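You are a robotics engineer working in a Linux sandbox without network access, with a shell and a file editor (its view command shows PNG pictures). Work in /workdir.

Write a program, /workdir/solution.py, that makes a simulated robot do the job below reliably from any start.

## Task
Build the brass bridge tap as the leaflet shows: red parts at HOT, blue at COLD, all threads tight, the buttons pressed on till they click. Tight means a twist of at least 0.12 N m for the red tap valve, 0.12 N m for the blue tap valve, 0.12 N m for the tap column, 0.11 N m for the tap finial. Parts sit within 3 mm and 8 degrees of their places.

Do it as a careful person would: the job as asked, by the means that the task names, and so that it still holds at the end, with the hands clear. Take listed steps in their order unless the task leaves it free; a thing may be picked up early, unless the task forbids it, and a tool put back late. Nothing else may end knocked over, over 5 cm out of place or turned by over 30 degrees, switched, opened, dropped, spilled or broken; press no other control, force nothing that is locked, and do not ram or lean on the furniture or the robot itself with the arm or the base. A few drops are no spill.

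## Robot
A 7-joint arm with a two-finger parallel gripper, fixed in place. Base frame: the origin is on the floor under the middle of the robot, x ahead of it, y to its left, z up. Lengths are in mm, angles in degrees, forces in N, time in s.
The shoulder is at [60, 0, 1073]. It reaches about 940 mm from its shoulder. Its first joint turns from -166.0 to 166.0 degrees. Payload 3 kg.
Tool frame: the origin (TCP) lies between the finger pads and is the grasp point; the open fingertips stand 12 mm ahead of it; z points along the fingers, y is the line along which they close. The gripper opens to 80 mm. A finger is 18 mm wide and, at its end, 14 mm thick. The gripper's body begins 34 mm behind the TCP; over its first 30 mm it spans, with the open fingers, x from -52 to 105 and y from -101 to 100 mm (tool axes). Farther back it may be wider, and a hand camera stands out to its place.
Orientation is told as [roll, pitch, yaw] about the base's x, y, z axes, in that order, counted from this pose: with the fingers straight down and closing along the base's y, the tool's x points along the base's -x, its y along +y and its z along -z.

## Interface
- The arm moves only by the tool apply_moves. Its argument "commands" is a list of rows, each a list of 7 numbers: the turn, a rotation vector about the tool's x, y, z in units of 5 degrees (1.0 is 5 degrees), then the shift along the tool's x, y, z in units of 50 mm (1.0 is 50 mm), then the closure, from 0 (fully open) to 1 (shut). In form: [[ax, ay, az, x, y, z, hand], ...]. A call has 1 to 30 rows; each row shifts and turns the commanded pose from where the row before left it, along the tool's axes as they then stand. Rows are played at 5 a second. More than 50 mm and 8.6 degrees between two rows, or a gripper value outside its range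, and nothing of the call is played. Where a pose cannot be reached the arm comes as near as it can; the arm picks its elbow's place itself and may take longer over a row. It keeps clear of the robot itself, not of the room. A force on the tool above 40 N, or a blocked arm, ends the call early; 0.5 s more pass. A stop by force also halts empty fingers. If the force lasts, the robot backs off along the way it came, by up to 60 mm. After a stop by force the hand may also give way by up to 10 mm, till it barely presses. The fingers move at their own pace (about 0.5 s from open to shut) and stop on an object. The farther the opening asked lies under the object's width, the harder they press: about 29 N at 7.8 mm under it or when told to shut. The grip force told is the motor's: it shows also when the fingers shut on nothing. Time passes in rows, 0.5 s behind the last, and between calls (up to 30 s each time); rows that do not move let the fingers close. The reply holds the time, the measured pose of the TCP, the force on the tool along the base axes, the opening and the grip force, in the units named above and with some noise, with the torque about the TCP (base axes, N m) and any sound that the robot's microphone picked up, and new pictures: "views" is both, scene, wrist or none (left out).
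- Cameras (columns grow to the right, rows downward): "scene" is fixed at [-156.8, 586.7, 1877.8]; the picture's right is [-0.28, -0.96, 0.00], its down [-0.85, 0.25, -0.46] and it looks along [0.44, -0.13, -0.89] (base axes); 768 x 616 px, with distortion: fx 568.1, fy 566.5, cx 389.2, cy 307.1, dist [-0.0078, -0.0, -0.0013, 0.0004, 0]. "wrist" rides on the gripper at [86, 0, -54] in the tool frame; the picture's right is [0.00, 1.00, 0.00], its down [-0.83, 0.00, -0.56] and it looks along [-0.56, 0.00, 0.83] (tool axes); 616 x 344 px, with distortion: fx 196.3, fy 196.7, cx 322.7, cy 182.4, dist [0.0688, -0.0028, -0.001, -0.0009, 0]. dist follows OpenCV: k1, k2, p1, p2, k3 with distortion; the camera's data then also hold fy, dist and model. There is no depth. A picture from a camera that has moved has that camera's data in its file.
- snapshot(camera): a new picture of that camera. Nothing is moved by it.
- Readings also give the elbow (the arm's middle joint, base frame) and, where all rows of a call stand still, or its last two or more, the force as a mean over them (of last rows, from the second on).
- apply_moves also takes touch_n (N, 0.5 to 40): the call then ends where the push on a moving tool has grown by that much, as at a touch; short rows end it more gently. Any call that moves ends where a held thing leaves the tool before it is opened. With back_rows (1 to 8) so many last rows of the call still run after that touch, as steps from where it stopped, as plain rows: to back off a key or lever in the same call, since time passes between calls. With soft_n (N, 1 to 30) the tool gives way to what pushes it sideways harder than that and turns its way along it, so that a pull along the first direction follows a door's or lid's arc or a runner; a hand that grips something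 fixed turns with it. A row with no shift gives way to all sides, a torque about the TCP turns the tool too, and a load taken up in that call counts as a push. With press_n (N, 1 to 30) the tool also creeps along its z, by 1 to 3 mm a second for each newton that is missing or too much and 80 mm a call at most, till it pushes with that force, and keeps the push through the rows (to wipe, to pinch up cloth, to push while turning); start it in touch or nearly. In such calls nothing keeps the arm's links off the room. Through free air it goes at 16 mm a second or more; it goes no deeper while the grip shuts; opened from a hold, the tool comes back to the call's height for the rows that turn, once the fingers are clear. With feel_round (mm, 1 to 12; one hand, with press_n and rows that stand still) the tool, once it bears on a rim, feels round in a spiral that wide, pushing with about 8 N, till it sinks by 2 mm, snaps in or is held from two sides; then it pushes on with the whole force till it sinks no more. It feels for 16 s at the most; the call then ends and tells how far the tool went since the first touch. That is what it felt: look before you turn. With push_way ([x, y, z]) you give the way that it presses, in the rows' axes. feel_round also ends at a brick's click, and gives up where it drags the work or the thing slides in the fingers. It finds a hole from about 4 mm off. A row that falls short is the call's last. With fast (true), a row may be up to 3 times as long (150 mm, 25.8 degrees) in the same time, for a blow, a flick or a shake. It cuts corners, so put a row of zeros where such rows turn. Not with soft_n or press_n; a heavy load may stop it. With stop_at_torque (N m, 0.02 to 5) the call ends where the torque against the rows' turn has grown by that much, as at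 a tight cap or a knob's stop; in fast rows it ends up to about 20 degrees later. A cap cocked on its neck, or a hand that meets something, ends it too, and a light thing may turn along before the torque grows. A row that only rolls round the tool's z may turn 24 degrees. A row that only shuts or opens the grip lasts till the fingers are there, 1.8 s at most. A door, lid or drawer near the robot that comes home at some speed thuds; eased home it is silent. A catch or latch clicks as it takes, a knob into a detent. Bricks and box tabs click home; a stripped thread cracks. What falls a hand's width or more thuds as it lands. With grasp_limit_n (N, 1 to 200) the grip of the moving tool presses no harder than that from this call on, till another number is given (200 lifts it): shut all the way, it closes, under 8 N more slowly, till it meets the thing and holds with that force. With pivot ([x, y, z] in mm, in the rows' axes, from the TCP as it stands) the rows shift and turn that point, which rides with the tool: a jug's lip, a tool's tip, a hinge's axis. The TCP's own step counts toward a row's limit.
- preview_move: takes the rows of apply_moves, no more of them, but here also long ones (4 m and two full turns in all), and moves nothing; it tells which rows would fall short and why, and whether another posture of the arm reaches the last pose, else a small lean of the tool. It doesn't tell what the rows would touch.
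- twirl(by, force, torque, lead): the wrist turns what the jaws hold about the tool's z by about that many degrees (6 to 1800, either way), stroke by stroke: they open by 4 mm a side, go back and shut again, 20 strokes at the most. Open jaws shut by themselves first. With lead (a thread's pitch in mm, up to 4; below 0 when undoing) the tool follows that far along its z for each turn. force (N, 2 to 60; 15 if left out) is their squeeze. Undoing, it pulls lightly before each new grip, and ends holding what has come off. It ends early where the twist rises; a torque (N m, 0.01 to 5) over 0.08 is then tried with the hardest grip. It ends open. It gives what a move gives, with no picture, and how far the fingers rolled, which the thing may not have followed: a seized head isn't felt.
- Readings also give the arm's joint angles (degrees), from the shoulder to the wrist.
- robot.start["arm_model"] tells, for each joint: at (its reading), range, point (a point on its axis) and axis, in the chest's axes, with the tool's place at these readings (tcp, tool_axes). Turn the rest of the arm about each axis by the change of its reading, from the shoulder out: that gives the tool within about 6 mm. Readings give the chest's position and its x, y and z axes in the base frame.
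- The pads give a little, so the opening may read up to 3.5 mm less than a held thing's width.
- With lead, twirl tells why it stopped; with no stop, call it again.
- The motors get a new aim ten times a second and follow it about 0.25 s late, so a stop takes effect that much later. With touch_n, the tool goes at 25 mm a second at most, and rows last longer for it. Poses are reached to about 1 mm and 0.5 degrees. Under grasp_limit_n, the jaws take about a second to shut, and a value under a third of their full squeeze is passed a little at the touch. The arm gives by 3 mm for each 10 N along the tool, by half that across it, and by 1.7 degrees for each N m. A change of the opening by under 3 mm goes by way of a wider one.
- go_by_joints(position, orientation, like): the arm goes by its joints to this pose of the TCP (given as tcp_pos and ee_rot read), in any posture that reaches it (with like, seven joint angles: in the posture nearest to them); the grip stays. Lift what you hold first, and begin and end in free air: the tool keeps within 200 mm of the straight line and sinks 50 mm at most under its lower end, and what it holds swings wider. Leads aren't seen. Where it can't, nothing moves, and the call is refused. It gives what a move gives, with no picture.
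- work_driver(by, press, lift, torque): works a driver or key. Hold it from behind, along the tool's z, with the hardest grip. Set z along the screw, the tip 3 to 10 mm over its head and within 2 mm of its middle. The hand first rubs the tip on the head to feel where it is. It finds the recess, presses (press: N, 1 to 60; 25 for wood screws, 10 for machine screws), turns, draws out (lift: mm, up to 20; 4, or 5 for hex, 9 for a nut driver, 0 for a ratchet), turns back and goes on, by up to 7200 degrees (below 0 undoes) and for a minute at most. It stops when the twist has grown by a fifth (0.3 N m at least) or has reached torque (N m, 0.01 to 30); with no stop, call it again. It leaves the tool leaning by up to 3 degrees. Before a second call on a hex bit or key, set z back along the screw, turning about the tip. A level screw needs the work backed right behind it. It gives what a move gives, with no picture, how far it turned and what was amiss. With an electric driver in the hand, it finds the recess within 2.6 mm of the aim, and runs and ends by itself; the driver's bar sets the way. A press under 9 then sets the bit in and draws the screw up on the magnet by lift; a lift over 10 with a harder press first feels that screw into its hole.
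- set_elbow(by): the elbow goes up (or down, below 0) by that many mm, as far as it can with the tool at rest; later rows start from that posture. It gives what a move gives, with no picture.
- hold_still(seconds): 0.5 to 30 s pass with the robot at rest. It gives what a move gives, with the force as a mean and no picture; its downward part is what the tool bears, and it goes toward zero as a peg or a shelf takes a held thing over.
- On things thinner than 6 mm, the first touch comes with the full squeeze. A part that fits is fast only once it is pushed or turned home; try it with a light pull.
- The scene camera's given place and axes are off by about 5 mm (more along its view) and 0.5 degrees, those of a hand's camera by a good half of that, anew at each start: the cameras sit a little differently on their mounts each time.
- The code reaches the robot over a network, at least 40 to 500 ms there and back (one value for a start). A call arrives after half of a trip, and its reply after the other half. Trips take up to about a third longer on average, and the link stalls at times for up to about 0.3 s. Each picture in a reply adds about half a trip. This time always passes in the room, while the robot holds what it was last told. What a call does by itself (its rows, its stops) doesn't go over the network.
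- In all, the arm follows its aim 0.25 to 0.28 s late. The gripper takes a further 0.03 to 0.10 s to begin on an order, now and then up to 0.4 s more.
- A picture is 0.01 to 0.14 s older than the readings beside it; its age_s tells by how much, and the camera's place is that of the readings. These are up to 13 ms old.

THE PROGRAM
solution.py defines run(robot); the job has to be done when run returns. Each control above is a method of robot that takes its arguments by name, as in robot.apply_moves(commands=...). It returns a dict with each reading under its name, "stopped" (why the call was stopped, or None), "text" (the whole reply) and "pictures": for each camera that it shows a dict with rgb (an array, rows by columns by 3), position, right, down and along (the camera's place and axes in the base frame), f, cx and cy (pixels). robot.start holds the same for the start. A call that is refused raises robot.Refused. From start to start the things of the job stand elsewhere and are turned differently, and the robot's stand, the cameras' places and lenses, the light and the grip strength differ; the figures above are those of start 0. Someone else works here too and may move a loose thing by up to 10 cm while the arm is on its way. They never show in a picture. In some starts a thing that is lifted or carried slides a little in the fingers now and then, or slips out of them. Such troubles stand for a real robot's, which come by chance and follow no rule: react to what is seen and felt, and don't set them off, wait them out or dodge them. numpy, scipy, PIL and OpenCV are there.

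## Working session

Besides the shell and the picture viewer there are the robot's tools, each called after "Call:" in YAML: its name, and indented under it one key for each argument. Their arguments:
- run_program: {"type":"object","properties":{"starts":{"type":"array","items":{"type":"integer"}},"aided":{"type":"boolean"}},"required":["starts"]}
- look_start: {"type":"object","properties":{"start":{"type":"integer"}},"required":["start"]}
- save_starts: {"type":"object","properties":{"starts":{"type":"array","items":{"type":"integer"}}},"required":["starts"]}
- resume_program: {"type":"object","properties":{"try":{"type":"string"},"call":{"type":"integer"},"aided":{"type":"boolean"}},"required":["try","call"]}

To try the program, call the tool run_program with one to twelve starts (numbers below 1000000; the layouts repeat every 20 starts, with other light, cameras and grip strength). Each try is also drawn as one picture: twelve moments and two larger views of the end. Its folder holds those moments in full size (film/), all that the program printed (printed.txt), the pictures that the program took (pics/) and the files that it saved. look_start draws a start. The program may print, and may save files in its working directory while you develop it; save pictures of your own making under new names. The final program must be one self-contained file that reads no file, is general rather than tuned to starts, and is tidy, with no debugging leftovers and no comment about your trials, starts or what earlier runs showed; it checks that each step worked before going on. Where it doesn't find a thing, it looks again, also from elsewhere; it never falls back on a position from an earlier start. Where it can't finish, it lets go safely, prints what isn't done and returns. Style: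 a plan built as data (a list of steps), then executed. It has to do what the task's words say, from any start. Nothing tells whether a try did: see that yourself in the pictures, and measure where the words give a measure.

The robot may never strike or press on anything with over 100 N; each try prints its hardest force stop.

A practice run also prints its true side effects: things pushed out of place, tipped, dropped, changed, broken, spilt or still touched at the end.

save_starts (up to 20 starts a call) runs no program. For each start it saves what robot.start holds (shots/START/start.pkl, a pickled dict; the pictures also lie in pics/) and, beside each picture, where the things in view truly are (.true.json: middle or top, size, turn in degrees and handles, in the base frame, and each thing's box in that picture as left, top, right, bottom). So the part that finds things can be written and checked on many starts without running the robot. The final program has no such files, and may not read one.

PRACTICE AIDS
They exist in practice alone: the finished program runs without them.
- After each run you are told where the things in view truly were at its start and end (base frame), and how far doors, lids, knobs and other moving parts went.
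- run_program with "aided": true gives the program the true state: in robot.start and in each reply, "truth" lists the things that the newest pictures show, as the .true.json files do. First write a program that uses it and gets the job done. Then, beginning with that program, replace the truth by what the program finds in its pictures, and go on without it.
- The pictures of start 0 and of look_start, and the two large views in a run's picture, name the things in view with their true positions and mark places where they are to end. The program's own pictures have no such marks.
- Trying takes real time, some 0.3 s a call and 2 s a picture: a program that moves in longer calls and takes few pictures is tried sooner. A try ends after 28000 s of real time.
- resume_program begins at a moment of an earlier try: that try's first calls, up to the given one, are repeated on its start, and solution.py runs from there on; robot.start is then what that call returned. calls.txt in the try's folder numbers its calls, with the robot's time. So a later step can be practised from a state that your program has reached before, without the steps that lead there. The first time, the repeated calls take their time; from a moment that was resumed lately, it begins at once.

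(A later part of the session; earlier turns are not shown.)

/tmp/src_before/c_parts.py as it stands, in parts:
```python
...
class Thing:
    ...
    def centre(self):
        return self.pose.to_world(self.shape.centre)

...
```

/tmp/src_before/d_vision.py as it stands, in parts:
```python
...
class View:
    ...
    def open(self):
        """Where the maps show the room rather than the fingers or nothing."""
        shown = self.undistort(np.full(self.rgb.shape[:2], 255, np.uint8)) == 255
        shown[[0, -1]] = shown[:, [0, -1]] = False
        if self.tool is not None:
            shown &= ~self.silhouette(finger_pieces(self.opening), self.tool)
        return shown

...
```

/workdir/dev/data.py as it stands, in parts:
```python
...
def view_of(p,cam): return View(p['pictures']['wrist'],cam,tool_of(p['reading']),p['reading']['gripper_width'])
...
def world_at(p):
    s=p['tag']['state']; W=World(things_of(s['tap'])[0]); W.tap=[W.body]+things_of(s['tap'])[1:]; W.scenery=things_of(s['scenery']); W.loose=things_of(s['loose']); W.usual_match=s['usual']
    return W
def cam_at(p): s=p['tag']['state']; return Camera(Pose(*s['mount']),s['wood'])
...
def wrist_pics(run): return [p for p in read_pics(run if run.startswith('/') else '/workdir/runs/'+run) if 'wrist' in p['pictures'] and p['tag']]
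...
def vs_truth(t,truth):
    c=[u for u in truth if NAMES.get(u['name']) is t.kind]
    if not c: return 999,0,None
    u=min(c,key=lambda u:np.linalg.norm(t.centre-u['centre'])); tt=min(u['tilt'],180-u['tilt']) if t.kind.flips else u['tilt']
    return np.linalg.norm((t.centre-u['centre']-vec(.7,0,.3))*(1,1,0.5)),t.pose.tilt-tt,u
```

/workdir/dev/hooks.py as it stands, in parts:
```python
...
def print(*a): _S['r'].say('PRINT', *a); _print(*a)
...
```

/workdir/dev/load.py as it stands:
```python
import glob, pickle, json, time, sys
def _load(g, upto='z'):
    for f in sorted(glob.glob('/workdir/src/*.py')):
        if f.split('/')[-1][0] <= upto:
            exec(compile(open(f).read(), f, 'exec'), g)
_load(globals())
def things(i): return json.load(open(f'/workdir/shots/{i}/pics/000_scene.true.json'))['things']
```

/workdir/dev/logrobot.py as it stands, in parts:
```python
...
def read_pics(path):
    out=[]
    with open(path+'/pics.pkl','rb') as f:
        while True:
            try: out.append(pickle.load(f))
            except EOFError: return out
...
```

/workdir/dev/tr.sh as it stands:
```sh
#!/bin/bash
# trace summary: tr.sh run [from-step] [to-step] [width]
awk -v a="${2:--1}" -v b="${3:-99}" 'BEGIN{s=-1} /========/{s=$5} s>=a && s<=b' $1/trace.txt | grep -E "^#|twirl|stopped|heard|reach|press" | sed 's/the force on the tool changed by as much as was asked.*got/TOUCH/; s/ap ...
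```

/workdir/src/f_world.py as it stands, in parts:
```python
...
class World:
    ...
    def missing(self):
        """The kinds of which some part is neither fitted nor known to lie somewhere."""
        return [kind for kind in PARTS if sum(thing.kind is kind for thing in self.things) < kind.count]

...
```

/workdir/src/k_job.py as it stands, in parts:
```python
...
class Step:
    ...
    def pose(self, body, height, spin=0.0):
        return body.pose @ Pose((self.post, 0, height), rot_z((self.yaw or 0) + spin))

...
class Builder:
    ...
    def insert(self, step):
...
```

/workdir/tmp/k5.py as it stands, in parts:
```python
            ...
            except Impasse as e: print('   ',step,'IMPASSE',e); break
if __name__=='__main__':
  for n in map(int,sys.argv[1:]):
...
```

Call:
run_program:
  starts: [69,33,47,48,45,50]
  aided: true

```text
start 69: the program ran to its end; ended at 880 s after 317 calls; force stops 0; side effects: none; picture: runs/015_start69/film.png
truly, at the start (base frame, mm): bridge tap body middle [384.0, 531.0, 949.0], turned -42.0 degrees; valve seat middle [309.0, 740.0, 910.0], turned -85.0 degrees; valve cover middle [657.0, 312.0, 929.0], turned -49.0 degrees; cross handle middle [449.0, 319.0, 924.0], turned -41.0 degrees; valve seat middle [151.0, 607.0, 928.0], turned 45.0 degrees; valve cover middle [337.0, 347.0, 917.0], turned -131.0 degrees; cross handle middle [660.0, 165.0, 912.0], turned 40.0 degrees; spout seal middle [676.0, 435.0, 908.0], turned -123.0 degrees; swan spout middle [446.0, 622.0, 929.0], turned -130.0 degrees; spout seal middle [508.0, 370.0, 920.0], turned 1.0 degrees; red tap valve middle [267.0, 501.0, 933.0], turned -45.0 degrees; red tap button middle [113.0, 798.0, 912.0], turned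 -130.0 degrees; blue tap valve middle [300.0, 413.0, 933.0], turned -128.0 degrees; blue tap button middle [62.0, 680.0, 930.0], turned -108.0 degrees; tap column middle [9.0, 722.0, 968.0], turned 158.0 degrees; tap finial middle [101.0, 562.0, 921.0], turned -179.0 degrees
truly, at the end (base frame, mm): bridge tap body middle [384.0, 530.0, 949.0], turned -42.0 degrees; valve cover middle [322.0, 587.0, 1007.0], turned 55.0 degrees; cross handle middle [448.0, 474.0, 1029.0], turned -41.0 degrees; valve cover middle [447.0, 474.0, 1007.0], turned -162.0 degrees; cross handle middle [321.0, 587.0, 1029.0], turned 48.0 degrees; spout seal middle [676.0, 435.0, 908.0], turned -123.0 degrees; swan spout middle [559.0, 271.0, 941.0], turned -151.0 degrees; spout seal middle [508.0, 370.0, 920.0], turned 1.0 degrees; red tap valve middle [321.0, 587.0, 1015.0], turned 23.0 degrees; red tap button middle [113.0, 798.0, 912.0], turned -130.0 degrees; blue tap valve middle [448.0, 474.0, 1015.0], turned -9.0 degrees; blue tap button middle [62.0, 680.0, 930.0], turned -108.0 degrees; tap column middle [9.0, 722.0, 968.0], turned 158.0 degrees; tap finial middle [101.0, 562.0, 921.0], turned -179.0 degrees; parts board middle [552.0, 304.0, 924.0], turned -45.0 degrees; leaflet middle [552.0, 745.0, 1037.0], turned -40.0 degrees
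cover at COLD: the cover slipped out of the fingers
cover at COLD: the fingers closed to 24 mm on the cover
handle at HOT: a move ended early: out of reach
handle at HOT: a move ended early: out of reach
handle at HOT: a move ended early: out of reach
handle at HOT: a move ended early: out of reach
handle at HOT: a move ended early: out of reach
handle at HOT: a move ended early: out of reach
red button at HOT: a move ended early: out of reach
red button at HOT: a move ended early: out of reach
red button at HOT: a move ended early: out of reach
red button at HOT: a move ended early: out of reach
red button at HOT: a move ended early: out of reach
red button at HOT: a move ended early: out of reach
red button at HOT: a move ended early: out of reach
red button at HOT: a move ended early: out of reach
red button at HOT: a move ended early: out of reach
red button at HOT: a move ended early: out of reach
Giving up: the red button at HOT does not come right
Not done: red button at HOT, blue button at COLD, column at the middle post, seal at the middle post, spout at the middle post, seal at the middle post, finial at the middle post

start 33: the program ran to its end; ended at 1431 s after 491 calls; force stops 0; side effects: none; picture: runs/015_start33/film.png
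truly, at the start (base frame, mm): bridge tap body middle [650.0, 120.0, 949.0], turned -90.0 degrees; valve seat middle [561.0, 223.0, 910.0], turned 98.0 degrees; valve cover middle [510.0, 104.0, 917.0], turned -111.0 degrees; cross handle middle [523.0, -347.0, 912.0], turned 169.0 degrees; valve seat middle [725.0, 316.0, 910.0], turned -107.0 degrees; valve cover middle [763.0, -164.0, 917.0], turned 99.0 degrees; cross handle middle [673.0, -326.0, 912.0], turned 139.0 degrees; spout seal middle [486.0, -218.0, 908.0], turned 114.0 degrees; swan spout middle [752.0, 139.0, 929.0], turned -173.0 degrees; spout seal middle [739.0, -71.0, 908.0], turned -130.0 degrees; red tap valve middle [523.0, 47.0, 933.0], turned 133.0 degrees; red tap button middle [695.0, 421.0, 930.0], turned -52.0 degrees; blue tap valve middle [616.0, 512.0, 933.0], turned 64.0 degrees; blue tap button middle [611.0, 456.0, 912.0], turned -74.0 degrees; tap column middle [509.0, 187.0, 968.0], turned -104.0 degrees; tap finial middle [749.0, 397.0, 921.0], turned 83.0 degrees
truly, at the end (base frame, mm): bridge tap body middle [650.0, 120.0, 949.0], turned -90.0 degrees; valve cover middle [651.0, 204.0, 1007.0], turned -132.0 degrees; cross handle middle [651.0, 205.0, 1029.0], turned -91.0 degrees; valve cover middle [651.0, 35.0, 1007.0], turned -168.0 degrees; cross handle middle [651.0, 35.0, 1029.0], turned 180.0 degrees; spout seal middle [651.0, 120.0, 1100.0], turned 91.0 degrees; swan spout middle [582.0, 120.0, 1093.0], turned -90.0 degrees; spout seal middle [651.0, 120.0, 1054.0], turned -149.0 degrees; red tap button middle [650.0, 205.0, 1045.0], turned -62.0 degrees; blue tap button middle [650.0, 35.0, 1045.0], turned -61.0 degrees; tap column middle [650.0, 120.0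, 1050.0], turned -90.0 degrees; tap finial middle [650.0, 120.0, 1122.0], turned 41.0 degrees; leaflet middle [913.0, 128.0, 1037.0], turned -89.0 degrees; parts board middle [605.0, -175.0, 924.0], turned -90.0 degrees
cover at COLD: the fingers closed to 0 mm on the cover
The tap is built.

start 47: the program ran to its end; ended at 1165 s after 380 calls; force stops 0; side effects: none; picture: runs/015_start47/film.png
truly, at the start (base frame, mm): bridge tap body middle [617.0, 141.0, 949.0], turned 86.0 degrees; valve seat middle [525.0, 320.0, 928.0], turned -67.0 degrees; valve cover middle [470.0, -330.0, 917.0], turned 108.0 degrees; cross handle middle [491.0, 64.0, 912.0], turned 30.0 degrees; valve seat middle [493.0, 246.0, 910.0], turned -157.0 degrees; valve cover middle [692.0, -170.0, 920.0], turned 158.0 degrees; cross handle middle [550.0, -349.0, 912.0], turned 60.0 degrees; spout seal middle [434.0, -48.0, 908.0], turned 145.0 degrees; swan spout middle [714.0, -88.0, 929.0], turned 1.0 degrees; spout seal middle [634.0, -309.0, 915.0], turned 49.0 degrees; red tap valve middle [609.0, 556.0, 933.0], turned -151.0 degrees; red tap button middle [617.0, 491.0, 912.0], turned 101.0 degrees; blue tap valve middle [506.0, 557.0, 933.0], turned 105.0 degrees; blue tap button middle [570.0, 336.0, 930.0], turned -12.0 degrees; tap column middle [426.0, 449.0, 968.0], turned 173.0 degrees; tap finial middle [564.0, 421.0, 939.0], turned -20.0 degrees
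truly, at the end (base frame, mm): bridge tap body middle [617.0, 141.0, 949.0], turned 86.0 degrees; valve cover middle [611.0, 56.0, 1007.0], turned -142.0 degrees; cross handle middle [611.0, 56.0, 1029.0], turned -4.0 degrees; valve cover middle [622.0, 226.0, 1007.0], turned -15.0 degrees; cross handle middle [623.0, 225.0, 1029.0], turned 176.0 degrees; spout seal middle [616.0, 141.0, 1054.0], turned -153.0 degrees; swan spout middle [685.0, 135.0, 1093.0], turned 85.0 degrees; spout seal middle [616.0, 141.0, 1100.0], turned 161.0 degrees; red tap button middle [611.0, 56.0, 1045.0], turned 116.0 degrees; blue tap button middle [623.0, 225.0, 1045.0], turned -37.0 degrees; tap column middle [617.0, 141.0, 1050.0], turned -146.0 degrees; tap finial middle [617.0, 141.0, 1122.0], turned 37.0 degrees; parts block middle [563.0, 381.0, 913.0], turned -91.0 degrees; leaflet middle [857.0, 126.0, 1037.0], turned -88.0 degrees
The tap is built.

start 48: the program ran to its end; ended at 1193 s after 458 calls; force stops 0; side effects: none; picture: runs/015_start48/film.png
truly, at the start (base frame, mm): bridge tap body middle [650.0, 270.0, 949.0], turned -90.0 degrees; valve seat middle [738.0, 357.0, 910.0], turned -8.0 degrees; valve cover middle [478.0, 332.0, 917.0], turned -60.0 degrees; cross handle middle [618.0, -19.0, 924.0], turned -83.0 degrees; valve seat middle [733.0, 454.0, 910.0], turned 20.0 degrees; valve cover middle [741.0, -149.0, 929.0], turned -22.0 degrees; cross handle middle [654.0, -135.0, 924.0], turned -23.0 degrees; spout seal middle [580.0, -154.0, 915.0], turned 85.0 degrees; swan spout middle [741.0, -20.0, 948.0], turned -5.0 degrees; spout seal middle [549.0, 297.0, 908.0], turned 161.0 degrees; red tap valve middle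 [582.0, 605.0, 933.0], turned -107.0 degrees; red tap button middle [654.0, 438.0, 930.0], turned 179.0 degrees; blue tap valve middle [529.0, 608.0, 933.0], turned 21.0 degrees; blue tap button middle [616.0, 504.0, 930.0], turned -9.0 degrees; tap column middle [542.0, 368.0, 968.0], turned -40.0 degrees; tap finial middle [747.0, 548.0, 921.0], turned -165.0 degrees
truly, at the end (base frame, mm): bridge tap body middle [650.0, 270.0, 949.0], turned -90.0 degrees; valve cover middle [650.0, 355.0, 1007.0], turned -80.0 degrees; cross handle middle [650.0, 355.0, 1029.0], turned 0.0 degrees; valve cover middle [650.0, 185.0, 1007.0], turned 64.0 degrees; cross handle middle [650.0, 185.0, 1029.0], turned 1.0 degrees; spout seal middle [650.0, 269.0, 1100.0], turned -166.0 degrees; swan spout middle [581.0, 270.0, 1093.0], turned -90.0 degrees; spout seal middle [650.0, 269.0, 1054.0], turned 75.0 degrees; red tap button middle [650.0, 355.0, 1045.0], turned -164.0 degrees; blue tap button middle [650.0, 185.0, 1045.0], turned -62.0 degrees; tap column middle [650.0, 270.0, 1050.0], turned 65.0 degrees; tap finial middle [650.0, 270.0, 1122.0], turned 127.0 degrees; parts block middle [583.0, 497.0, 913.0], turned -89.0 degrees; leaflet middle [903.0, 304.0, 1037.0], turned -93.0 degrees
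The tap is built.

start 45: the program ran to its end; ended at 1156 s after 437 calls; force stops 0; side effects: none; picture: runs/015_start45/film.png
truly, at the start (base frame, mm): bridge tap body middle [584.0, 185.0, 949.0], turned -39.0 degrees; valve seat middle [239.0, 322.0, 910.0], turned -53.0 degrees; valve cover middle [511.0, -33.0, 917.0], turned -134.0 degrees; cross handle middle [708.0, -18.0, 924.0], turned -126.0 degrees; valve seat middle [411.0, 347.0, 928.0], turned 70.0 degrees; valve cover middle [793.0, -263.0, 917.0], turned 34.0 degrees; cross handle middle [705.0, -228.0, 916.0], turned 56.0 degrees; spout seal middle [392.0, 82.0, 908.0], turned 156.0 degrees; swan spout middle [823.0, 34.0, 929.0], turned 27.0 degrees; spout seal middle [786.0, -171.0, 920.0], turned -124.0 degrees; red tap valve middle [442.0, 121.0, 933.0], turned 125.0 degrees; red tap button middle [450.0, 289.0, 914.0], turned -134.0 degrees; blue tap valve middle [395.0, 496.0, 933.0], turned -169.0 degrees; blue tap button middle [316.0, 298.0, 930.0], turned 78.0 degrees; tap column middle [354.0, 180.0, 968.0], turned -5.0 degrees; tap finial middle [200.0, 351.0, 921.0], turned -114.0 degrees
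truly, at the end (base frame, mm): bridge tap body middle [584.0, 184.0, 949.0], turned -39.0 degrees; valve cover middle [517.0, 237.0, 1007.0], turned -62.0 degrees; cross handle middle [517.0, 237.0, 1029.0], turned -129.0 degrees; valve cover middle [650.0, 132.0, 1007.0], turned 137.0 degrees; cross handle middle [650.0, 131.0, 1029.0], turned 52.0 degrees; spout seal middle [392.0, 82.0, 908.0], turned 156.0 degrees; swan spout middle [823.0, 34.0, 929.0], turned 27.0 degrees; spout seal middle [786.0, -171.0, 920.0], turned -124.0 degrees; red tap button middle [517.0, 238.0, 1045.0], turned 125.0 degrees; blue tap valve middle [650.0, 131.0, 1015.0], turned -157.0 degrees; blue tap button middle [380.0, 312.0, 930.0], turned -12.0 degrees; tap column middle [354.0, 180.0, 968.0], turned -5.0 degrees; tap finial middle [200.0, 351.0, 921.0], turned -114.0 degrees; parts block middle [339.0, 297.0, 913.0], turned -45.0 degrees
Giving up: no blue button is to be seen
Not done: blue button at COLD, column at the middle post, seal at the middle post, spout at the middle post, seal at the middle post, finial at the middle post

start 50: the program ran to its end; ended at 17 s after 12 calls; force stops 0; side effects: none; picture: runs/015_start50/film.png
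truly, at the start (base frame, mm): bridge tap body middle [250.0, 585.0, 949.0], turned -53.0 degrees; valve seat middle [-45.0, 672.0, 910.0], turned 145.0 degrees; valve cover middle [163.0, 473.0, 917.0], turned -76.0 degrees; cross handle middle [378.0, 403.0, 924.0], turned 120.0 degrees; valve seat middle [128.0, 869.0, 910.0], turned 178.0 degrees; valve cover middle [417.0, 336.0, 929.0], turned -170.0 degrees; cross handle middle [535.0, 338.0, 924.0], turned 125.0 degrees; spout seal middle [390.0, 631.0, 908.0], turned 150.0 degrees; swan spout middle [537.0, 446.0, 948.0], turned 44.0 degrees; spout seal middle [347.0, 279.0, 908.0], turned 163.0 degrees; red tap valve middle [19.0, 600.0, 933.0], turned 98.0 degrees; red tap button middle [164.0, 846.0, 912.0], turned -138.0 degrees; blue tap valve middle [270.0, 748.0, 933.0], turned 50.0 degrees; blue tap button middle [75.0, 737.0, 930.0], turned -44.0 degrees; tap column middle [-49.0, 792.0, 968.0], turned 59.0 degrees; tap finial middle [97.0, 598.0, 914.0], turned 45.0 degrees
truly, at the end (base frame, mm): bridge tap body middle [250.0, 585.0, 949.0], turned -53.0 degrees; valve seat middle [-45.0, 672.0, 910.0], turned 145.0 degrees; valve cover middle [163.0, 473.0, 917.0], turned -76.0 degrees; cross handle middle [378.0, 403.0, 924.0], turned 120.0 degrees; valve seat middle [128.0, 869.0, 910.0], turned 178.0 degrees; valve cover middle [417.0, 336.0, 929.0], turned -170.0 degrees; cross handle middle [535.0, 338.0, 924.0], turned 125.0 degrees; spout seal middle [390.0, 631.0, 908.0], turned 150.0 degrees; swan spout middle [537.0, 446.0, 948.0], turned 44.0 degrees; red tap valve middle [19.0, 600.0, 933.0], turned 98.0 degrees; red tap button middle [164.0, 846.0, 912.0], turned -138.0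 degrees; blue tap valve middle [270.0, 748.0, 933.0], turned 50.0 degrees; blue tap button middle [75.0, 737.0, 930.0], turned -44.0 degrees; tap column middle [-49.0, 792.0, 968.0], turned 59.0 degrees; tap finial middle [97.0, 598.0, 914.0], turned 45.0 degrees
first look: a move ended early: out of reach
first look: a move ended early: out of reach
first look: a move ended early: out of reach
Not done: the tap body was not found, so no part is fitted.
```

```bash
cd /workdir; for r in runs/015_*; do echo $r $(stat -c %y $r/start.pkl | cut -c12-19) $(stat -c %y $r/trace.txt | cut -c12-19) $(ls $r/pics | wc -l) $(tail -1 $r/trace.txt); done; cut -c1-420 runs/015_start50/trace.txt | head -20; echo; grep -n "out of reach" runs/015_start69/trace.txt | head -4 | cut -c1-600; cat dev/logrobot.py
```

```text
runs/015_start33 00:20:07 00:58:48 234 # end cpu 286.618632139 MB 331
runs/015_start45 00:19:44 00:47:40 276 # end cpu 271.685797035 MB 358
runs/015_start47 00:20:11 00:53:44 178 # end cpu 175.837263145 MB 346
runs/015_start48 00:19:44 00:54:32 216 # end cpu 212.662331787 MB 347
runs/015_start50 00:19:44 00:20:11 10 # end cpu 5.091900812 MB 217
runs/015_start69 00:19:39 00:40:57 184 # end cpu 212.553091339 MB 349
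1 snapshot {'camera': 'scene'} 
2 apply_ comma=1 t=2.2 p=[80.4,369.6,1185.0] r=[0.0,0.0,0.0] F=[-0.4,-0.6,-0.5] T=[-0.02,0.01,0.03] w=79.9 g=0.0
3 apply_ comma=20 t=7.0 p=[-177.9,436.0,1181.9] r=[-5.2,14.2,101.6] F=[-0.4,0.1,-0.2] T=[0.02,-0.02,-0.02] w=79.9 g=0.0 out of reach, approached as far as the arm can: row 16 (row 16: the arm would meet the robot's body; short by 9.0 mm and 3.0 degrees)
# PRINT first look: a move ended early: out of reach
4 apply_ comma=1 t=8.7 p=[-177.9,437.7,1199.3] r=[-5.2,14.2,101.5] F=[-0.1,-0.1,0.0] T=[0.03,-0.05,-0.02] w=79.9 g=0.1
5 snapshot {'camera': 'scene'} 
6 apply_ comma=1 t=11.0 p=[-177.9,437.6,1199.7] r=[-5.2,14.2,101.5] F=[0.5,-0.1,-0.3] T=[0.01,0.01,-0.01] w=79.9 g=0.0 mean force: [0.12, 0.02, -0.03]
7 apply_ comma=5 t=12.0 p=[-178.8,437.7,1199.7] r=[-5.3,14.2,102.0] F=[-0.5,-0.4,0.7] T=[0.0,0.03,0.01] w=79.9 g=0.1 out of reach, approached as far as the arm can: row 1 (row 1: the arm would meet the robot's body; short by 8.0 mm and 3.0 degrees)
# PRINT first look: a move ended early: out of reach
8 apply_ comma=1 t=12.9 p=[-178.8,437.7,1199.8] r=[-5.2,14.2,102.0] F=[-0.4,0.1,-0.2] T=[0.01,-0.01,0.0] w=79.9 g=0.0
9 snapshot {'camera': 'scene'} 
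10 apply_ comma=1 t=15.1 p=[-178.8,437.7,1199.7] r=[-5.2,14.2,102.0] F=[0.4,-0.5,-0.3] T=[-0.03,-0.02,-0.02] w=79.9 g=0.1 mean force: [0.14, -0.13, 0.05]
11 apply_ comma=5 t=16.1 p=[-178.8,437.7,1199.7] r=[-5.2,14.2,102.0] F=[0.3,-1.1,-1.2] T=[0.0,0.02,0.0] w=79.9 g=0.1 out of reach, approached as far as the arm can: row 1 (row 1: the arm would meet the robot's body; short by 9.0 mm and 3.0 degrees)
# PRINT first look: a move ended early: out of reach
12 apply_ comma=1 t=17.0 p=[-178.9,437.7,1200.9] r=[-5.2,14.2,102.0] F=[-0.5,-0.4,-0.4] T=[0.0,0.0,0.01] w=79.9 g=0.1
# PRINT Not done: the tap body was not found, so no part is fitted.
# end cpu 5.091900812 MB 217

337:249 apply_ comma=16 t=737.8 p=[402.3,485.3,1075.7] r=[0.0,0.0,-179.0] F=[-1.2,0.9,0.2] T=[0.0,0.01,-0.02] w=25.8 g=27.6 out of reach, approached as far as the arm can: row 12 (row 12: joint 1 at its end (1 is at the shoulder); short by 32.0 mm and 1.0 degrees)
338:# PRINT handle at HOT: a move ended early: out of reach
342:251 apply_ comma=10 t=741.6 p=[312.5,494.9,1020.4] r=[-1.1,0.9,-154.9] F=[-0.6,-0.3,-0.5] T=[0.0,0.0,0.0] w=25.8 g=27.8 out of reach, approached as far as the arm can: row 5 (row 5: joint 1 at its end (1 is at the shoulder); short by 27.0 mm and 6.0 degrees)
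343:# PRINT handle at HOT: a move ended early: out of reach
import pickle, time, numpy as np
STD=('time','tcp_pos','ee_rot','force:','ft_torque','gripper_width','finger_force','joint angles','elbow','chest','joints allow','truth','stops so far')
class Logged:
    """Practice only: writes every call to trace.txt and keeps the pictures."""
    def __init__(s,robot,keep=True):
        s.robot=robot; s.start=robot.start; s.Refused=robot.Refused; s.f=open('trace.txt','w',buffering=1); s.n=0; s.last=robot.start; s.truth={}
        s.pics=open('pics.pkl','wb') if keep else None; s.tag=''; s.t0=time.time(); s.seen=robot.start.get('truth')
    def say(s,*a): print('#',*a,file=s.f)
    def __getattr__(s,name):
        def call(**kw):
            r=getattr(s.robot,name)(**kw); s.n+=1
            if r.get('truth'): s.seen=r['truth']
            opts={k:(v if k!='commands' else len(v)) for k,v in kw.items()}
            if 'tcp_pos' in r:
                s.last=r; extra=[l for l in r['text'].split('\n') if not l.startswith(STD)]
                print(s.n,name[:6],*(f'{k[:5]}={v}' for k,v in opts.items()),f"t={r['time']} p={r['tcp_pos']} r={r['ee_rot']} F={r['force']} T={r['ft_torque']} w={r['gripper_width']} g={r['finger_force']}".replace(', ',','),*extra,file=s.f)
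            else: print(s.n,name,opts,r['text'][:200] if name!='snapshot' else '',file=s.f)
            if s.pics and r.get('pictures'):
                pickle.dump(dict(n=s.n,tag=s.tag,pictures=r['pictures'],truth=r.get('truth'),reading={k:v for k,v in s.last.items() if k not in('pictures','truth')}),s.pics); s.pics.flush()
            return r
        return call
def read_pics(path):
    out=[]
    with open(path+'/pics.pkl','rb') as f:
        while True:
            try: out.append(pickle.load(f))
            except EOFError: return out
def which(robot):
    for i in range(20):
        s=pickle.load(open(f'/workdir/shots/{i}/start.pkl','rb'))
        if np.linalg.norm(np.array(s['tcp_pos'])-robot.start['tcp_pos'])<3: return i
```

```bash
cd /workdir; bash dev/tr.sh runs/015_start69 0 7 200 | grep -v "track_tap True" | grep -v twirl | head -90
```

```text
# > carry_out ======== 0 seat at HOT t=76.3 cpu=77
# < inspect spout c=[446.5,621.4,926.9] tilt=10 m=0.38 err=[0.5,-0.6,-2.1] truetilt=10 cpu=5.3
# > shift spout
# > slide [129.5,-125.,0.]
# < slide spout c=[576.,496.3,929.1] tilt=10 m=0.38 err=[3.,5.3,0.1] truetilt=10
# < inspect spout c=[574.,489.2,928.6] tilt=11 m=0.45 err=[1.,-1.8,-0.4] truetilt=10 cpu=4.0
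# > shift spout
# > pick spout cost=0.0 open=29 lean=11
# < pick held p=[-70.,0.,36.9] tilt=[0.,0.,0.] w=15.2
# > put_down 
# < measure_held held p=[-69.6,-0.,35.5] tilt=[0.,-0.3,0.] cpu=1.3
57 n=9 touch=2.5 t=172.3 p=[558.3,271.5,943.8] F=[0.1,0.0,-1.9] T=[0.05,0.04,-0.01] w=15.2 g=27.5 stopped in row 9: TOUCH
# < put_down spout c=[558.9,270.5,942.2] tilt=10 m=0.50 err=[-0.1,-0.5,1.2] truetilt=10 cpu=2.4
# < inspect seat c=[309.3,739.9,910.1] tilt=0 m=0.56 err=[0.3,-0.1,0.1] truetilt=0 cpu=2.0
# > pick seat cost=3.2 open=32 lean=0
# < pick held p=[0.4,0.,16.9] tilt=[0.,0.,0.] w=16.6
# < measure_held held p=[0.4,0.,17.] tilt=[0.,0.,0.]
# < lower True foot=85.5
# < gauge seat at HOT dz=-0.0 yaw=0.0 tilt=0 views=1
# > carry_out ======== 1 seat at COLD t=208.0 cpu=98
# < inspect seat c=[151.7,606.4,928.1] tilt=0 m=0.52 err=[0.7,-0.6,0.1] truetilt=0 cpu=1.8
# > pick seat cost=3.2 open=32 lean=0
# < pick held p=[-0.3,0.,18.2] tilt=[0.,0.,0.] w=16.5
# < measure_held held p=[-0.3,0.,18.4] tilt=[0.,0.,0.]
# < lower True foot=85.2
# < gauge seat at COLD dz=0.0 yaw=0.0 tilt=0 views=1
# > carry_out ======== 2 red valve at HOT t=240.8 cpu=102
# < inspect red valve c=[267.1,500.1,933.] tilt=0 m=0.33 err=[0.1,-0.9,0.] truetilt=0 cpu=2.4
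# > pick red valve cost=4.5 open=40 lean=0
# < pick held p=[-0.2,0.,28.] tilt=[0.,0.,0.] w=24.1
# < measure_held held p=[1.4,-0.,28.1] tilt=[-0.,3.9,0.]
109 n=6 touch=5 t=273.4 p=[320.9,586.0,1019.5] F=[-0.2,-0.7,0.3] T=[0.03,-0.05,0.05] w=23.6 g=28.3 stopped in row 6: TOUCH
# < lower True foot=87.3
# < gauge red valve at HOT dz=-0.4 yaw=0.0 tilt=0 views=1
# > carry_out ======== 3 blue valve at COLD t=347.0 cpu=106
# < inspect blue valve c=[300.9,412.1,933.] tilt=0 m=0.43 err=[0.9,-0.9,0.] truetilt=0 cpu=3.2
# > pick blue valve cost=3.8 open=40 lean=0
# < pick held p=[-0.5,0.,27.3] tilt=[0.,0.,0.] w=21.3
# < measure_held held p=[-0.1,0.,28.7] tilt=[-0.,1.1,0.]
126 n=6 touch=5 t=378.7 p=[447.4,473.6,1019.5] F=[-0.7,0.5,-0.5] T=[0.0,0.02,-0.03] w=21.2 g=28.7 stopped in row 6: TOUCH
# < lower True foot=86.7
# < gauge blue valve at COLD dz=-0.3 yaw=0.0 tilt=0 views=1
# > carry_out ======== 4 cover at HOT t=464.2 cpu=112
# < inspect cover c=[657.1,311.1,929.6] tilt=0 m=0.47 err=[0.1,-0.9,0.6] truetilt=0 cpu=1.9
# > pick cover cost=0.0 open=49 lean=0
# < pick held p=[-0.4,0.,19.9] tilt=[0.,0.,0.] w=34.0
# < measure_held held p=[-0.4,0.,20.4] tilt=[0.,0.,0.]
145 n=25 touch=5 t=500.5 p=[321.8,586.8,1014.2] F=[-0.3,-0.3,0.2] T=[-0.02,0.03,-0.02] w=34.0 g=28.5 stopped in row 24: TOUCH
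# < lower True foot=89.7
# < gauge cover at HOT dz=-1.2 yaw=0.0 tilt=0 views=1
# > carry_out ======== 5 cover at COLD t=504.7 cpu=116
# < inspect cover c=[337.2,346.5,917.6] tilt=0 m=0.39 err=[0.2,-0.5,0.6] truetilt=0 cpu=2.1
# > pick cover cost=0.0 open=49 lean=0
158 n=5 t=526.2 p=[337.3,346.2,968.6] F=[0.0,1.3,-0.1] T=[0.01,-0.03,-0.03] w=0.2 g=22.1 stopped in row 5: the held thing left the tool
# PRINT cover at COLD: the cover slipped out of the fingers
# < inspect None cpu=2.2
# > search cover
# < inspect None cpu=2.9
# > search cover
# < inspect None cpu=2.7
# > search cover
# < inspect cover c=[100.8,562.7,915.4] tilt=136 m=0.13 err=[-221.2,-24.3,-91.6] truetilt=0 cpu=1.9
# > shift cover
# > pick cover cost=51.7 open=49 lean=29
# PRINT cover at COLD: the fingers closed to 24 mm on the cover
# < inspect None cpu=1.5
# > search cover
# < inspect cover c=[338.,346.2,917.2] tilt=4 m=0.42 err=[1.,-0.8,0.2] truetilt=0 cpu=2.2
# > pick cover cost=0.0 open=49 lean=4
# < pick held p=[-0.5,0.,19.7] tilt=[0.,0.,0.] w=34.7
# < measure_held held p=[-0.5,0.,19.3] tilt=[0.,0.,0.]
235 n=25 touch=5 t=709.1 p=[448.4,473.4,1013.6] F=[0.3,0.6,-0.6] T=[0.01,0.0,-0.01] w=34.7 g=28.0 stopped in row 25: TOUCH
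# < lower True foot=90.2
# < gauge cover at COLD dz=0.0 yaw=0.0 tilt=0 views=1
# > carry_out ======== 6 handle at HOT t=712.9 cpu=173
# < inspect handle c=[660.6,164.5,912.] tilt=0 m=0.43 err=[0.6,-0.5,0.] truetilt=0 cpu=2.0
# > pick handle cost=0.0 open=58 lean=0
# < pick held p=[0.2,0.,15.2] tilt=[0.,0.,0.] w=26.3
249 n=16 t=737.8 p=[402.3,485.3,1075.7] F=[-1.2,0.9,0.2] T=[0.0,0.01,-0.02] w=25.8 g=27.6 out of reach, approached as far as the arm can: row 12 (row 12: joint 1 at its end (1 is at the shoulder); sho
# PRINT handle at HOT: a move ended early: out of reach
# > put_down 
# < measure_held held p=[-0.3,-0.,14.7] tilt=[0.,-2.5,0.]
251 n=10 t=741.6 p=[312.5,494.9,1020.4] F=[-0.6,-0.3,-0.5] T=[0.0,0.0,0.0] w=25.8 g=27.8 out of reach, approached as far as the arm can: row 5 (row 5: joint 1 at its end (1 is at the shoulder); short 
# PRINT handle at HOT: a move ended early: out of reach
# > put_down 
# < measure_held held p=[-0.1,0.,14.5] tilt=[-0.,-1.3,0.]
253 n=7 t=744.8 p=[306.7,495.3,1017.1] F=[0.4,0.2,-1.4] T=[0.01,0.07,0.02] w=25.8 g=26.9 out of reach, approached as far as the arm can: row 1 (row 1: joint 1 at its end (1 is at the shoulder); short 
# PRINT handle at HOT: a move ended early: out of reach
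# > put_down 
# < measure_held held p=[-0.3,0.,14.3] tilt=[-0.,-2.5,0.]
```

```bash
cd /workdir; cat > tmp/k7.py <<'EOF'
import sys; sys.path.insert(0,'/workdir/dev')
from data import *
for run in sys.argv[1:]:
    P=read_pics('/workdir/runs/'+run); st=pickle.load(open(f'runs/{run}/start.pkl','rb'))
    J=np.array([p['reading']['joint angles'] for p in P])
    print(run,'chest',st['chest position'],np.round(st['chest axes'][0],2),'j3',J[::max(1,len(J)//28),2].round().astype(int).tolist(),'j1 range',J[:,0].min(),J[:,0].max())
    if run.endswith(('50','69')): print(J[-1],P[-1]['reading']['elbow'],P[-1]['reading']['text'][-420:])
print(st['arm_model']['range'])
EOF
python tmp/k7.py 015_start69 015_start50 015_start33 015_start45 015_start47 015_start48 014_start42 014_start54 014_start38 013_start40 013_start49
```

```text
015_start69 chest [0.1, 0.0, 1072.9] [1. 0. 0.] j3 [-2, -7, -71, -36, -86, -72, -81, -79, -51, -54, -29, -28, -34, -15, 9, -1, -6, 8, 0, -23, -4, -46, -46, -51, -97, -92, -92, -51, -58, -88] j1 range 42.0 163.9
[ 163.7  -46.8  -89.9   99.8  -49.7   83.1 -101.8] [305.5, 16.0, 1287.9] time: 854.6
tcp_pos: [447.8, 474.4, 1094.5]
ee_rot: [0.2, 2.5, -177.0]
force: [0.5, -0.2, 0.5]
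ft_torque: [-0.01, -0.02, 0.01]
gripper_width: 35.1
finger_force: 0.1
joint angles: [163.7, -46.8, -89.9, 99.8, -49.7, 83.1, -101.8]
elbow: [305.5, 16.0, 1287.9]
joints allow a turn about the tool's z of: [220.0, -110.0]
chest position: [0.1, 0.0, 1072.9]
chest axes: [[1.0, 0.0, 0.0], [0.0, 1.0, 0.0], [0.0, 0.0, 1.0]]
015_start50 chest [-0.0, -0.1, 1073.1] [1. 0. 0.] j3 [9, -31, -31] j1 range 75.9 150.7
[150.7  -1.4 -31.2  98.6  -1.5  97.6  16.9] [24.3, 69.6, 1393.5] time: 12.9
tcp_pos: [-178.8, 437.7, 1199.8]
ee_rot: [-5.2, 14.2, 102.0]
force: [-0.4, 0.1, -0.2]
ft_torque: [0.01, -0.01, 0.0]
gripper_width: 79.9
finger_force: 0.0
joint angles: [150.7, -1.4, -31.2, 98.6, -1.5, 97.6, 16.9]
elbow: [24.3, 69.6, 1393.5]
joints allow a turn about the tool's z of: [100.0, -220.0]
chest position: [-0.0, -0.1, 1073.1]
chest axes: [[1.0, 0.0, 0.0], [0.0, 1.0, 0.0], [0.0, 0.0, 1.0]]
015_start33 chest [-0.1, 0.0, 1072.9] [ 1. -0.  0.] j3 [1, -17, -28, -38, -27, -38, -34, -38, -28, -44, 14, 7, -7, 7, 17, 42, 49, 39, 35, 33, 37, 38, 3, 24, 5, 20, 5, 26, 6] j1 range -63.8 64.6
015_start45 chest [-0.1, -0.2, 1073.0] [1. 0. 0.] j3 [2, -32, -45, -29, -13, -2, -6, -30, -23, 4, -4, -19, -12, -14, -7, 7, -21, -7, -17, -9, -62, -73, -41, -33, -2, -55, -69, -34, -25, 4, -47, -62, -28, -20] j1 range -16.1 111.6
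015_start47 chest [-0.1, 0.1, 1072.8] [ 1. -0.  0.] j3 [-2, 5, -46, -6, -30, -37, -8, -4, -6, 0, 24, -10, 4, 3, 109, 72, 80, 96, 120, 87, 94, 94, 100, 80, 51, 70, 42, 46, 10] j1 range -161.8 61.6
015_start48 chest [-0.0, 0.1, 1073.2] [ 1. -0.  0.] j3 [3, -2, -2, -40, -40, -32, -21, -19, 0, 3, -11, 7, -2, 20, 11, 9, 7, -2, 16, 22, 13, 29, 24, 17, 14, 17, 19, 12, 1, 11, 27, 26, 30, 8, 10, 39] j1 range -21.2 77.6
014_start42 chest [-0.0, -0.0, 1073.1] [1. 0. 0.] j3 [4, -14, -14, 4, 17, 28, 16, 31, 18, 31, 17, -24, -3, -23, -1, -24, -1, -22, -1, -22, 2, -24, -2, -24, 6, -23, 8, -25, -3, -20] j1 range 5.0 142.1
014_start54 chest [0.0, 0.1, 1072.9] [1. 0. 0.] j3 [21, -14, -32, -2, -20, 15, 23, 20, 34, 25, 40, 118, 47, 18, -34, 18, -27, 28, -28, 28, -29, 28, -29, 27, -30, 27, -30, 27, -29, 27] j1 range -111.4 107.1
014_start38 chest [0.0, -0.2, 1073.0] [ 1. -0.  0.] j3 [2, -38, -59, 4, -2, 8, 5, 4, -4, 7, 1, 4, 0, 4, -2, 4, -2, 4, -1, 4, -3, 3, -4, 3, -4, 3, -4, 3, -4] j1 range -27.0 86.0
013_start40 chest [-0.2, -0.1, 1073.1] [1. 0. 0.] j3 [0, -10, -29, -38, 16, -26, -52, -75, -25, -4, 16, -8, 17, -3, 42, 133, 136, 114, 45, 30, -29, 14, -1, -13, -16, 10, 6, -12, 28, -32, 27] j1 range -133.5 150.6
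013_start49 chest [0.4, -0.1, 1073.0] [1. 0. 0.] j3 [4, 20, -30, 8, -30, -24, -31, -21, -30, -39, -28, -23, -46, -24, -39, -44, -50, -54, -37, -39, -41, -44, -6, 9, 23, 20, 24, 21, 20, 22, 24, 21, 20] j1 range 15.2 113.0
[[-164.0, 164.0], [-99.0, 99.0], [-164.0, 164.0], [6.0, 174.0], [-164.0, 164.0], [-33.0, 179.0], [-209.0, 119.0]]
```

View /workdir/runs/015_start50/film.png

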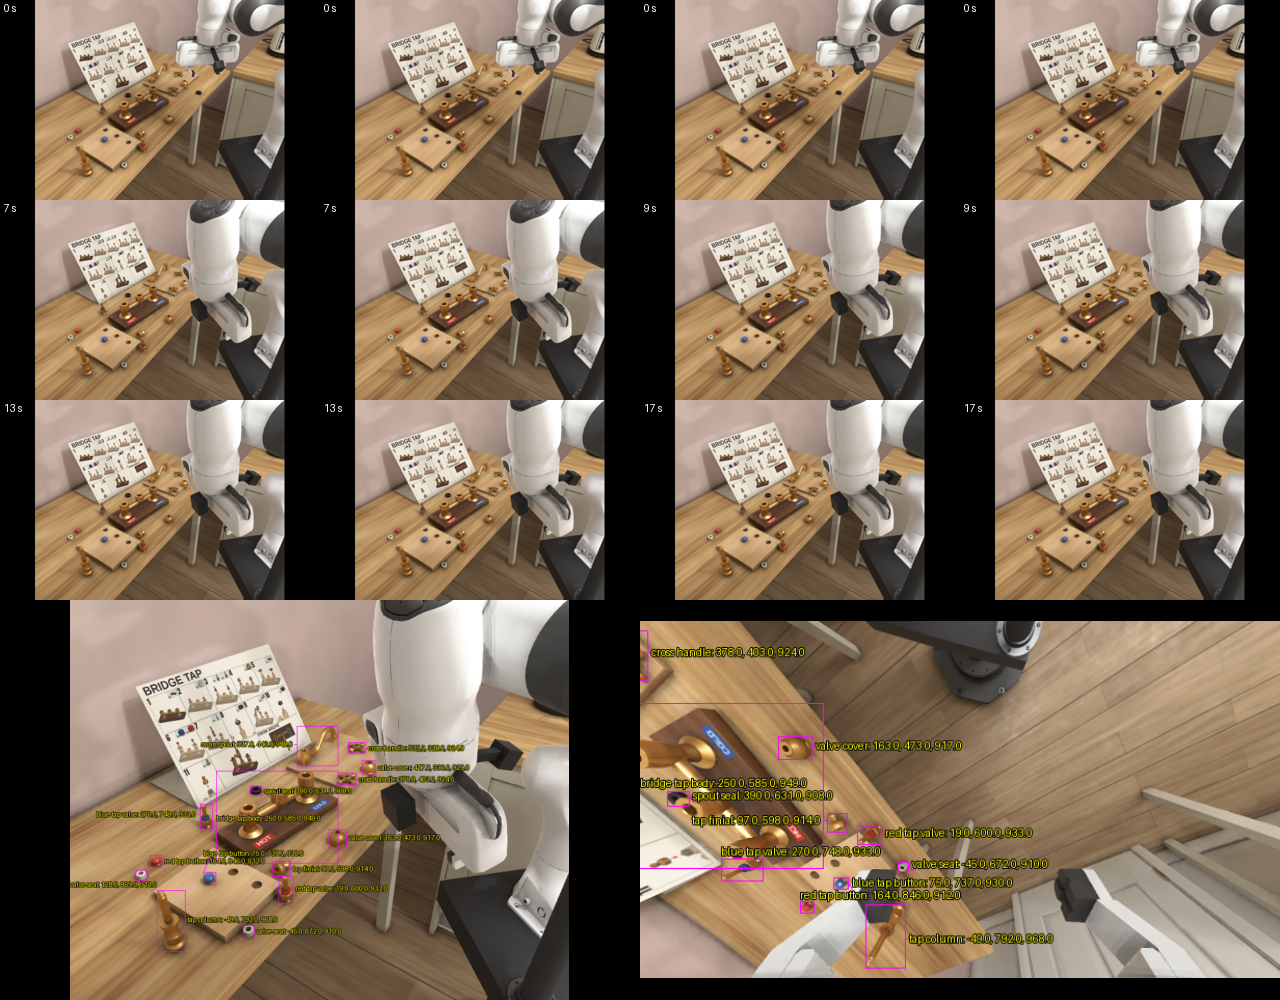

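```bash
cd /workdir; bash dev/tr.sh runs/015_start45 0 9 170 | grep -v "track_tap True" | grep -v "twirl\|measure_held\|< pick\|lower True\|TOUCH" | head -80; cat tmp/h3.py
```

```text
# > carry_out ======== 0 seat at HOT t=81.8 cpu=85
# < inspect None cpu=3.5
# < inspect red button c=[449.7,289.8,912.9] tilt=101 m=0.18 err=[-0.3,0.8,-1.1] truetilt=90 cpu=1.7
# > shift red button
# > pick red button cost=75.2 open=26.4 lean=15
# > put_down 
# < put_down red button c=[369.,313.9,932.5] tilt=76 m=0.50 err=[-21.,5.9,2.5] truetilt=180 cpu=1.4
# < inspect red button c=[390.4,306.6,929.] tilt=173 m=0.35 err=[0.4,-1.4,-1.] truetilt=180 cpu=7.4
# > shift red button
# > pick red button cost=64.9 open=35.4 lean=33
# > put_down 
# < put_down red button c=[353.4,314.1,934.2] tilt=92 m=0.50 err=[-1.6,-5.9,1.2] truetilt=90 cpu=1.0
# < inspect seat c=[411.2,346.2,927.8] tilt=0 m=0.41 err=[0.2,-0.8,-0.2] truetilt=0 cpu=2.5
# > pick seat cost=3.2 open=32 lean=0
# < gauge seat at HOT dz=0.2 yaw=0.0 tilt=0 views=1
# > carry_out ======== 1 seat at COLD t=230.6 cpu=114
# < inspect seat c=[238.8,321.9,909.8] tilt=0 m=0.44 err=[-0.2,-0.1,-0.2] truetilt=0 cpu=2.9
# > pick seat cost=13.2 open=23 lean=0
# < gauge seat at COLD dz=-0.0 yaw=0.0 tilt=0 views=1
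# > carry_out ======== 2 red valve at HOT t=265.5 cpu=119
# < inspect red valve c=[441.9,120.5,932.7] tilt=0 m=0.32 err=[-0.1,-0.5,-0.3] truetilt=0 cpu=2.8
# > pick red valve cost=3.8 open=40 lean=0
# < gauge red valve at HOT dz=-0.7 yaw=0.0 tilt=0 views=1
# > carry_out ======== 3 blue valve at COLD t=363.0 cpu=124
# < inspect blue valve c=[394.8,495.5,932.7] tilt=0 m=0.32 err=[-0.2,-0.5,-0.3] truetilt=0 cpu=1.7
# > pick blue valve cost=3.8 open=40 lean=0
# < lower False foot=89.6
# < gauge blue valve at COLD dz=-0.5 yaw=0.0 tilt=0 views=1
# > carry_out ======== 4 cover at HOT t=484.6 cpu=129
# < inspect cover c=[511.,-33.4,917.3] tilt=0 m=0.32 err=[-0.,-0.4,0.3] truetilt=0 cpu=2.1
# > pick cover cost=0.0 open=49 lean=0
# < gauge cover at HOT dz=-1.6 yaw=0.0 tilt=0 views=1
# > carry_out ======== 5 cover at COLD t=525.9 cpu=133
# < inspect cover c=[793.3,-263.4,917.3] tilt=0 m=0.36 err=[0.3,-0.4,0.3] truetilt=0 cpu=1.6
# > pick cover cost=0.0 open=49 lean=0
# < gauge cover at COLD dz=-1.2 yaw=0.0 tilt=0 views=1
# > carry_out ======== 6 handle at HOT t=568.4 cpu=136
# < inspect handle c=[707.6,-18.1,923.7] tilt=0 m=0.40 err=[-0.4,-0.1,-0.3] truetilt=0 cpu=1.9
# > pick handle cost=0.0 open=58 lean=0
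# < gauge handle at HOT dz=0.4 yaw=-0.1 tilt=0 views=1
# > carry_out ======== 7 handle at COLD t=604.8 cpu=140
# < inspect handle c=[704.9,-229.,914.9] tilt=14 m=0.30 err=[-0.1,-1.,-1.1] truetilt=14 cpu=2.0
# > shift handle
# > pick handle cost=5.1 open=58 lean=11
# > put_down 
# < put_down handle c=[697.7,-106.4,922.2] tilt=0 m=0.50 err=[-1.3,-2.4,-1.8] truetilt=0 cpu=1.6
# < inspect handle c=[699.3,-104.,923.7] tilt=0 m=0.39 err=[0.3,0.,-0.3] truetilt=0 cpu=2.2
# > pick handle cost=0.0 open=58 lean=0
# < lower False foot=139.6
# < gauge handle at COLD dz=0.2 yaw=0.2 tilt=0 views=1
# > carry_out ======== 8 red button at HOT t=679.0 cpu=150
# < inspect red button c=[356.7,318.5,929.3] tilt=92 m=0.25 err=[1.7,-1.5,-3.7] truetilt=90 cpu=2.9
# > shift red button
# > pick red button cost=15.7 open=30.4 lean=40
# > put_down 
# < put_down red button c=[367.5,329.2,933.] tilt=24 m=0.50 err=[10.5,-3.8,3.] truetilt=0 cpu=1.4
# < inspect red button c=[358.3,331.5,929.8] tilt=0 m=0.20 err=[1.3,-1.5,-0.2] truetilt=0 cpu=3.1
# > pick red button cost=0.3 open=35.4 lean=0
# < gauge red button at HOT dz=-1.2 yaw=0.0 tilt=0 views=1
# > carry_out ======== 9 blue button at COLD t=744.4 cpu=161
# < inspect blue button c=[314.2,296.1,927.5] tilt=23 m=0.20 err=[0.2,-0.9,-2.5] truetilt=0 cpu=2.0
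# > shift blue button
# > pick blue button cost=4.8 open=35.4 lean=4
# > put_down 
# < put_down blue button c=[367.4,329.7,931.4] tilt=4 m=0.50 err=[3.4,-1.3,1.4] truetilt=0 cpu=1.4
# < inspect blue button c=[364.2,330.,929.2] tilt=90 m=0.15 err=[0.2,-1.,-0.8] truetilt=0 cpu=4.3
# > shift blue button
# > pick blue button cost=11.4 open=35.4 lean=46
# > put_down 
# < put_down blue button c=[368.8,329.2,932.9] tilt=16 m=0.50 err=[-11.2,17.2,2.9] truetilt=180 cpu=1.1
# < inspect None cpu=1.4
# > search blue button
# > search blue button
# > search blue button
# PRINT Giving up: no blue button is to be seen
# PRINT Not done: blue button at COLD, column at the middle post, seal at the middle post, spout at the middle post, seal at the middle post, finial at the middle post
# end cpu 271.685797035 MB 358
import sys; sys.path.insert(0,'/workdir/dev')
from data import *
run=sys.argv[1]; ns=list(map(int,sys.argv[2].split(','))); ims=[]
for p in wrist_pics(run):
    if p['n'] in ns:
        v=view_of(p,cam_at(p)); W=world_at(p)
        ims+= [label(outline(v,W.things),f"{p['n']} {p['tag']['by']}"),paint(v)]
cv2.imwrite('tmp/a.png',grid(ims,2 if len(ims)<8 else 4))
```

```bash
cd /workdir; cat > tmp/k8.py <<'EOF'
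import sys; sys.path.insert(0,'/workdir/dev')
from data import *
def reviews(run):
    out=[]
    with open(f'/workdir/runs/{run}/reviews.pkl','rb') as f:
        while True:
            try: out.append(pickle.load(f))
            except EOFError: return out
def replay(run,r,A):
    ps=[p for p in A if p['n']<=r['n']][-r['count']:]; fake=dict(tag=dict(state=r['state']))
    W=world_at(fake); cam=cam_at(fake); return W,[view_of(p,cam) for p in ps],ps
if __name__=='__main__':
    run=sys.argv[1]; a,b=map(int,sys.argv[2:4]); A=wrist_pics(run)
    for r in reviews(run):
        if a<=r['n']<=b:
            W,vs,ps=replay(run,r,A); print(r['n'],r['count'],r['place'].round(),round(r['reach']),ps[-1]['tag']['by'][:2],'believed:',[(t.kind.name,t.centre.round().astype(int).tolist(),round(t.pose.tilt)) for t in W.loose if vs_truth(t,sum([p['truth'] or [] for p in A if p['n']<=r['n']][-40:],[]))[0]>8], 'missing',[k.name for k in W.missing()])
EOF
python tmp/k8.py 015_start69 150 230
```

```text
153 2 [337. 347. 918.] 72 ['inspect', 'fetch'] believed: [('cover', [100, 564, 917], 102)] missing ['finial']
162 2 [100. 564. 917.] 72 ['inspect', 'fetch'] believed: [('cover', [100, 564, 917], 102)] missing ['finial']
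166 2 [100. 564. 914.] 170 ['search', 'candidates'] believed: [] missing ['cover']
170 2 [ 98. 563. 919.] 72 ['inspect', 'fetch'] believed: [('cover', [98, 563, 919], 99)] missing ['finial']
174 2 [ 98. 563. 914.] 170 ['search', 'candidates'] believed: [] missing ['cover']
178 2 [103. 563. 913.] 72 ['inspect', 'fetch'] believed: [('cover', [103, 563, 913], 151)] missing ['finial']
182 2 [103. 563. 914.] 170 ['search', 'candidates'] believed: [] missing ['cover']
186 2 [102. 564. 917.] 72 ['inspect', 'fetch'] believed: [('cover', [102, 564, 917], 94)] missing ['finial']
196 2 [101. 563. 915.] 72 ['inspect', 'fetch'] believed: [('cover', [101, 563, 915], 136)] missing ['finial']
200 2 [101. 563. 914.] 170 ['search', 'candidates'] believed: [] missing ['cover']
219 9 [384. 529. 904.] 650 ['sweep', 'search'] believed: [] missing ['cover']
223 2 [337. 346. 918.] 72 ['inspect', 'fetch'] believed: [('cover', [102, 566, 918], 0)] missing ['finial']
```

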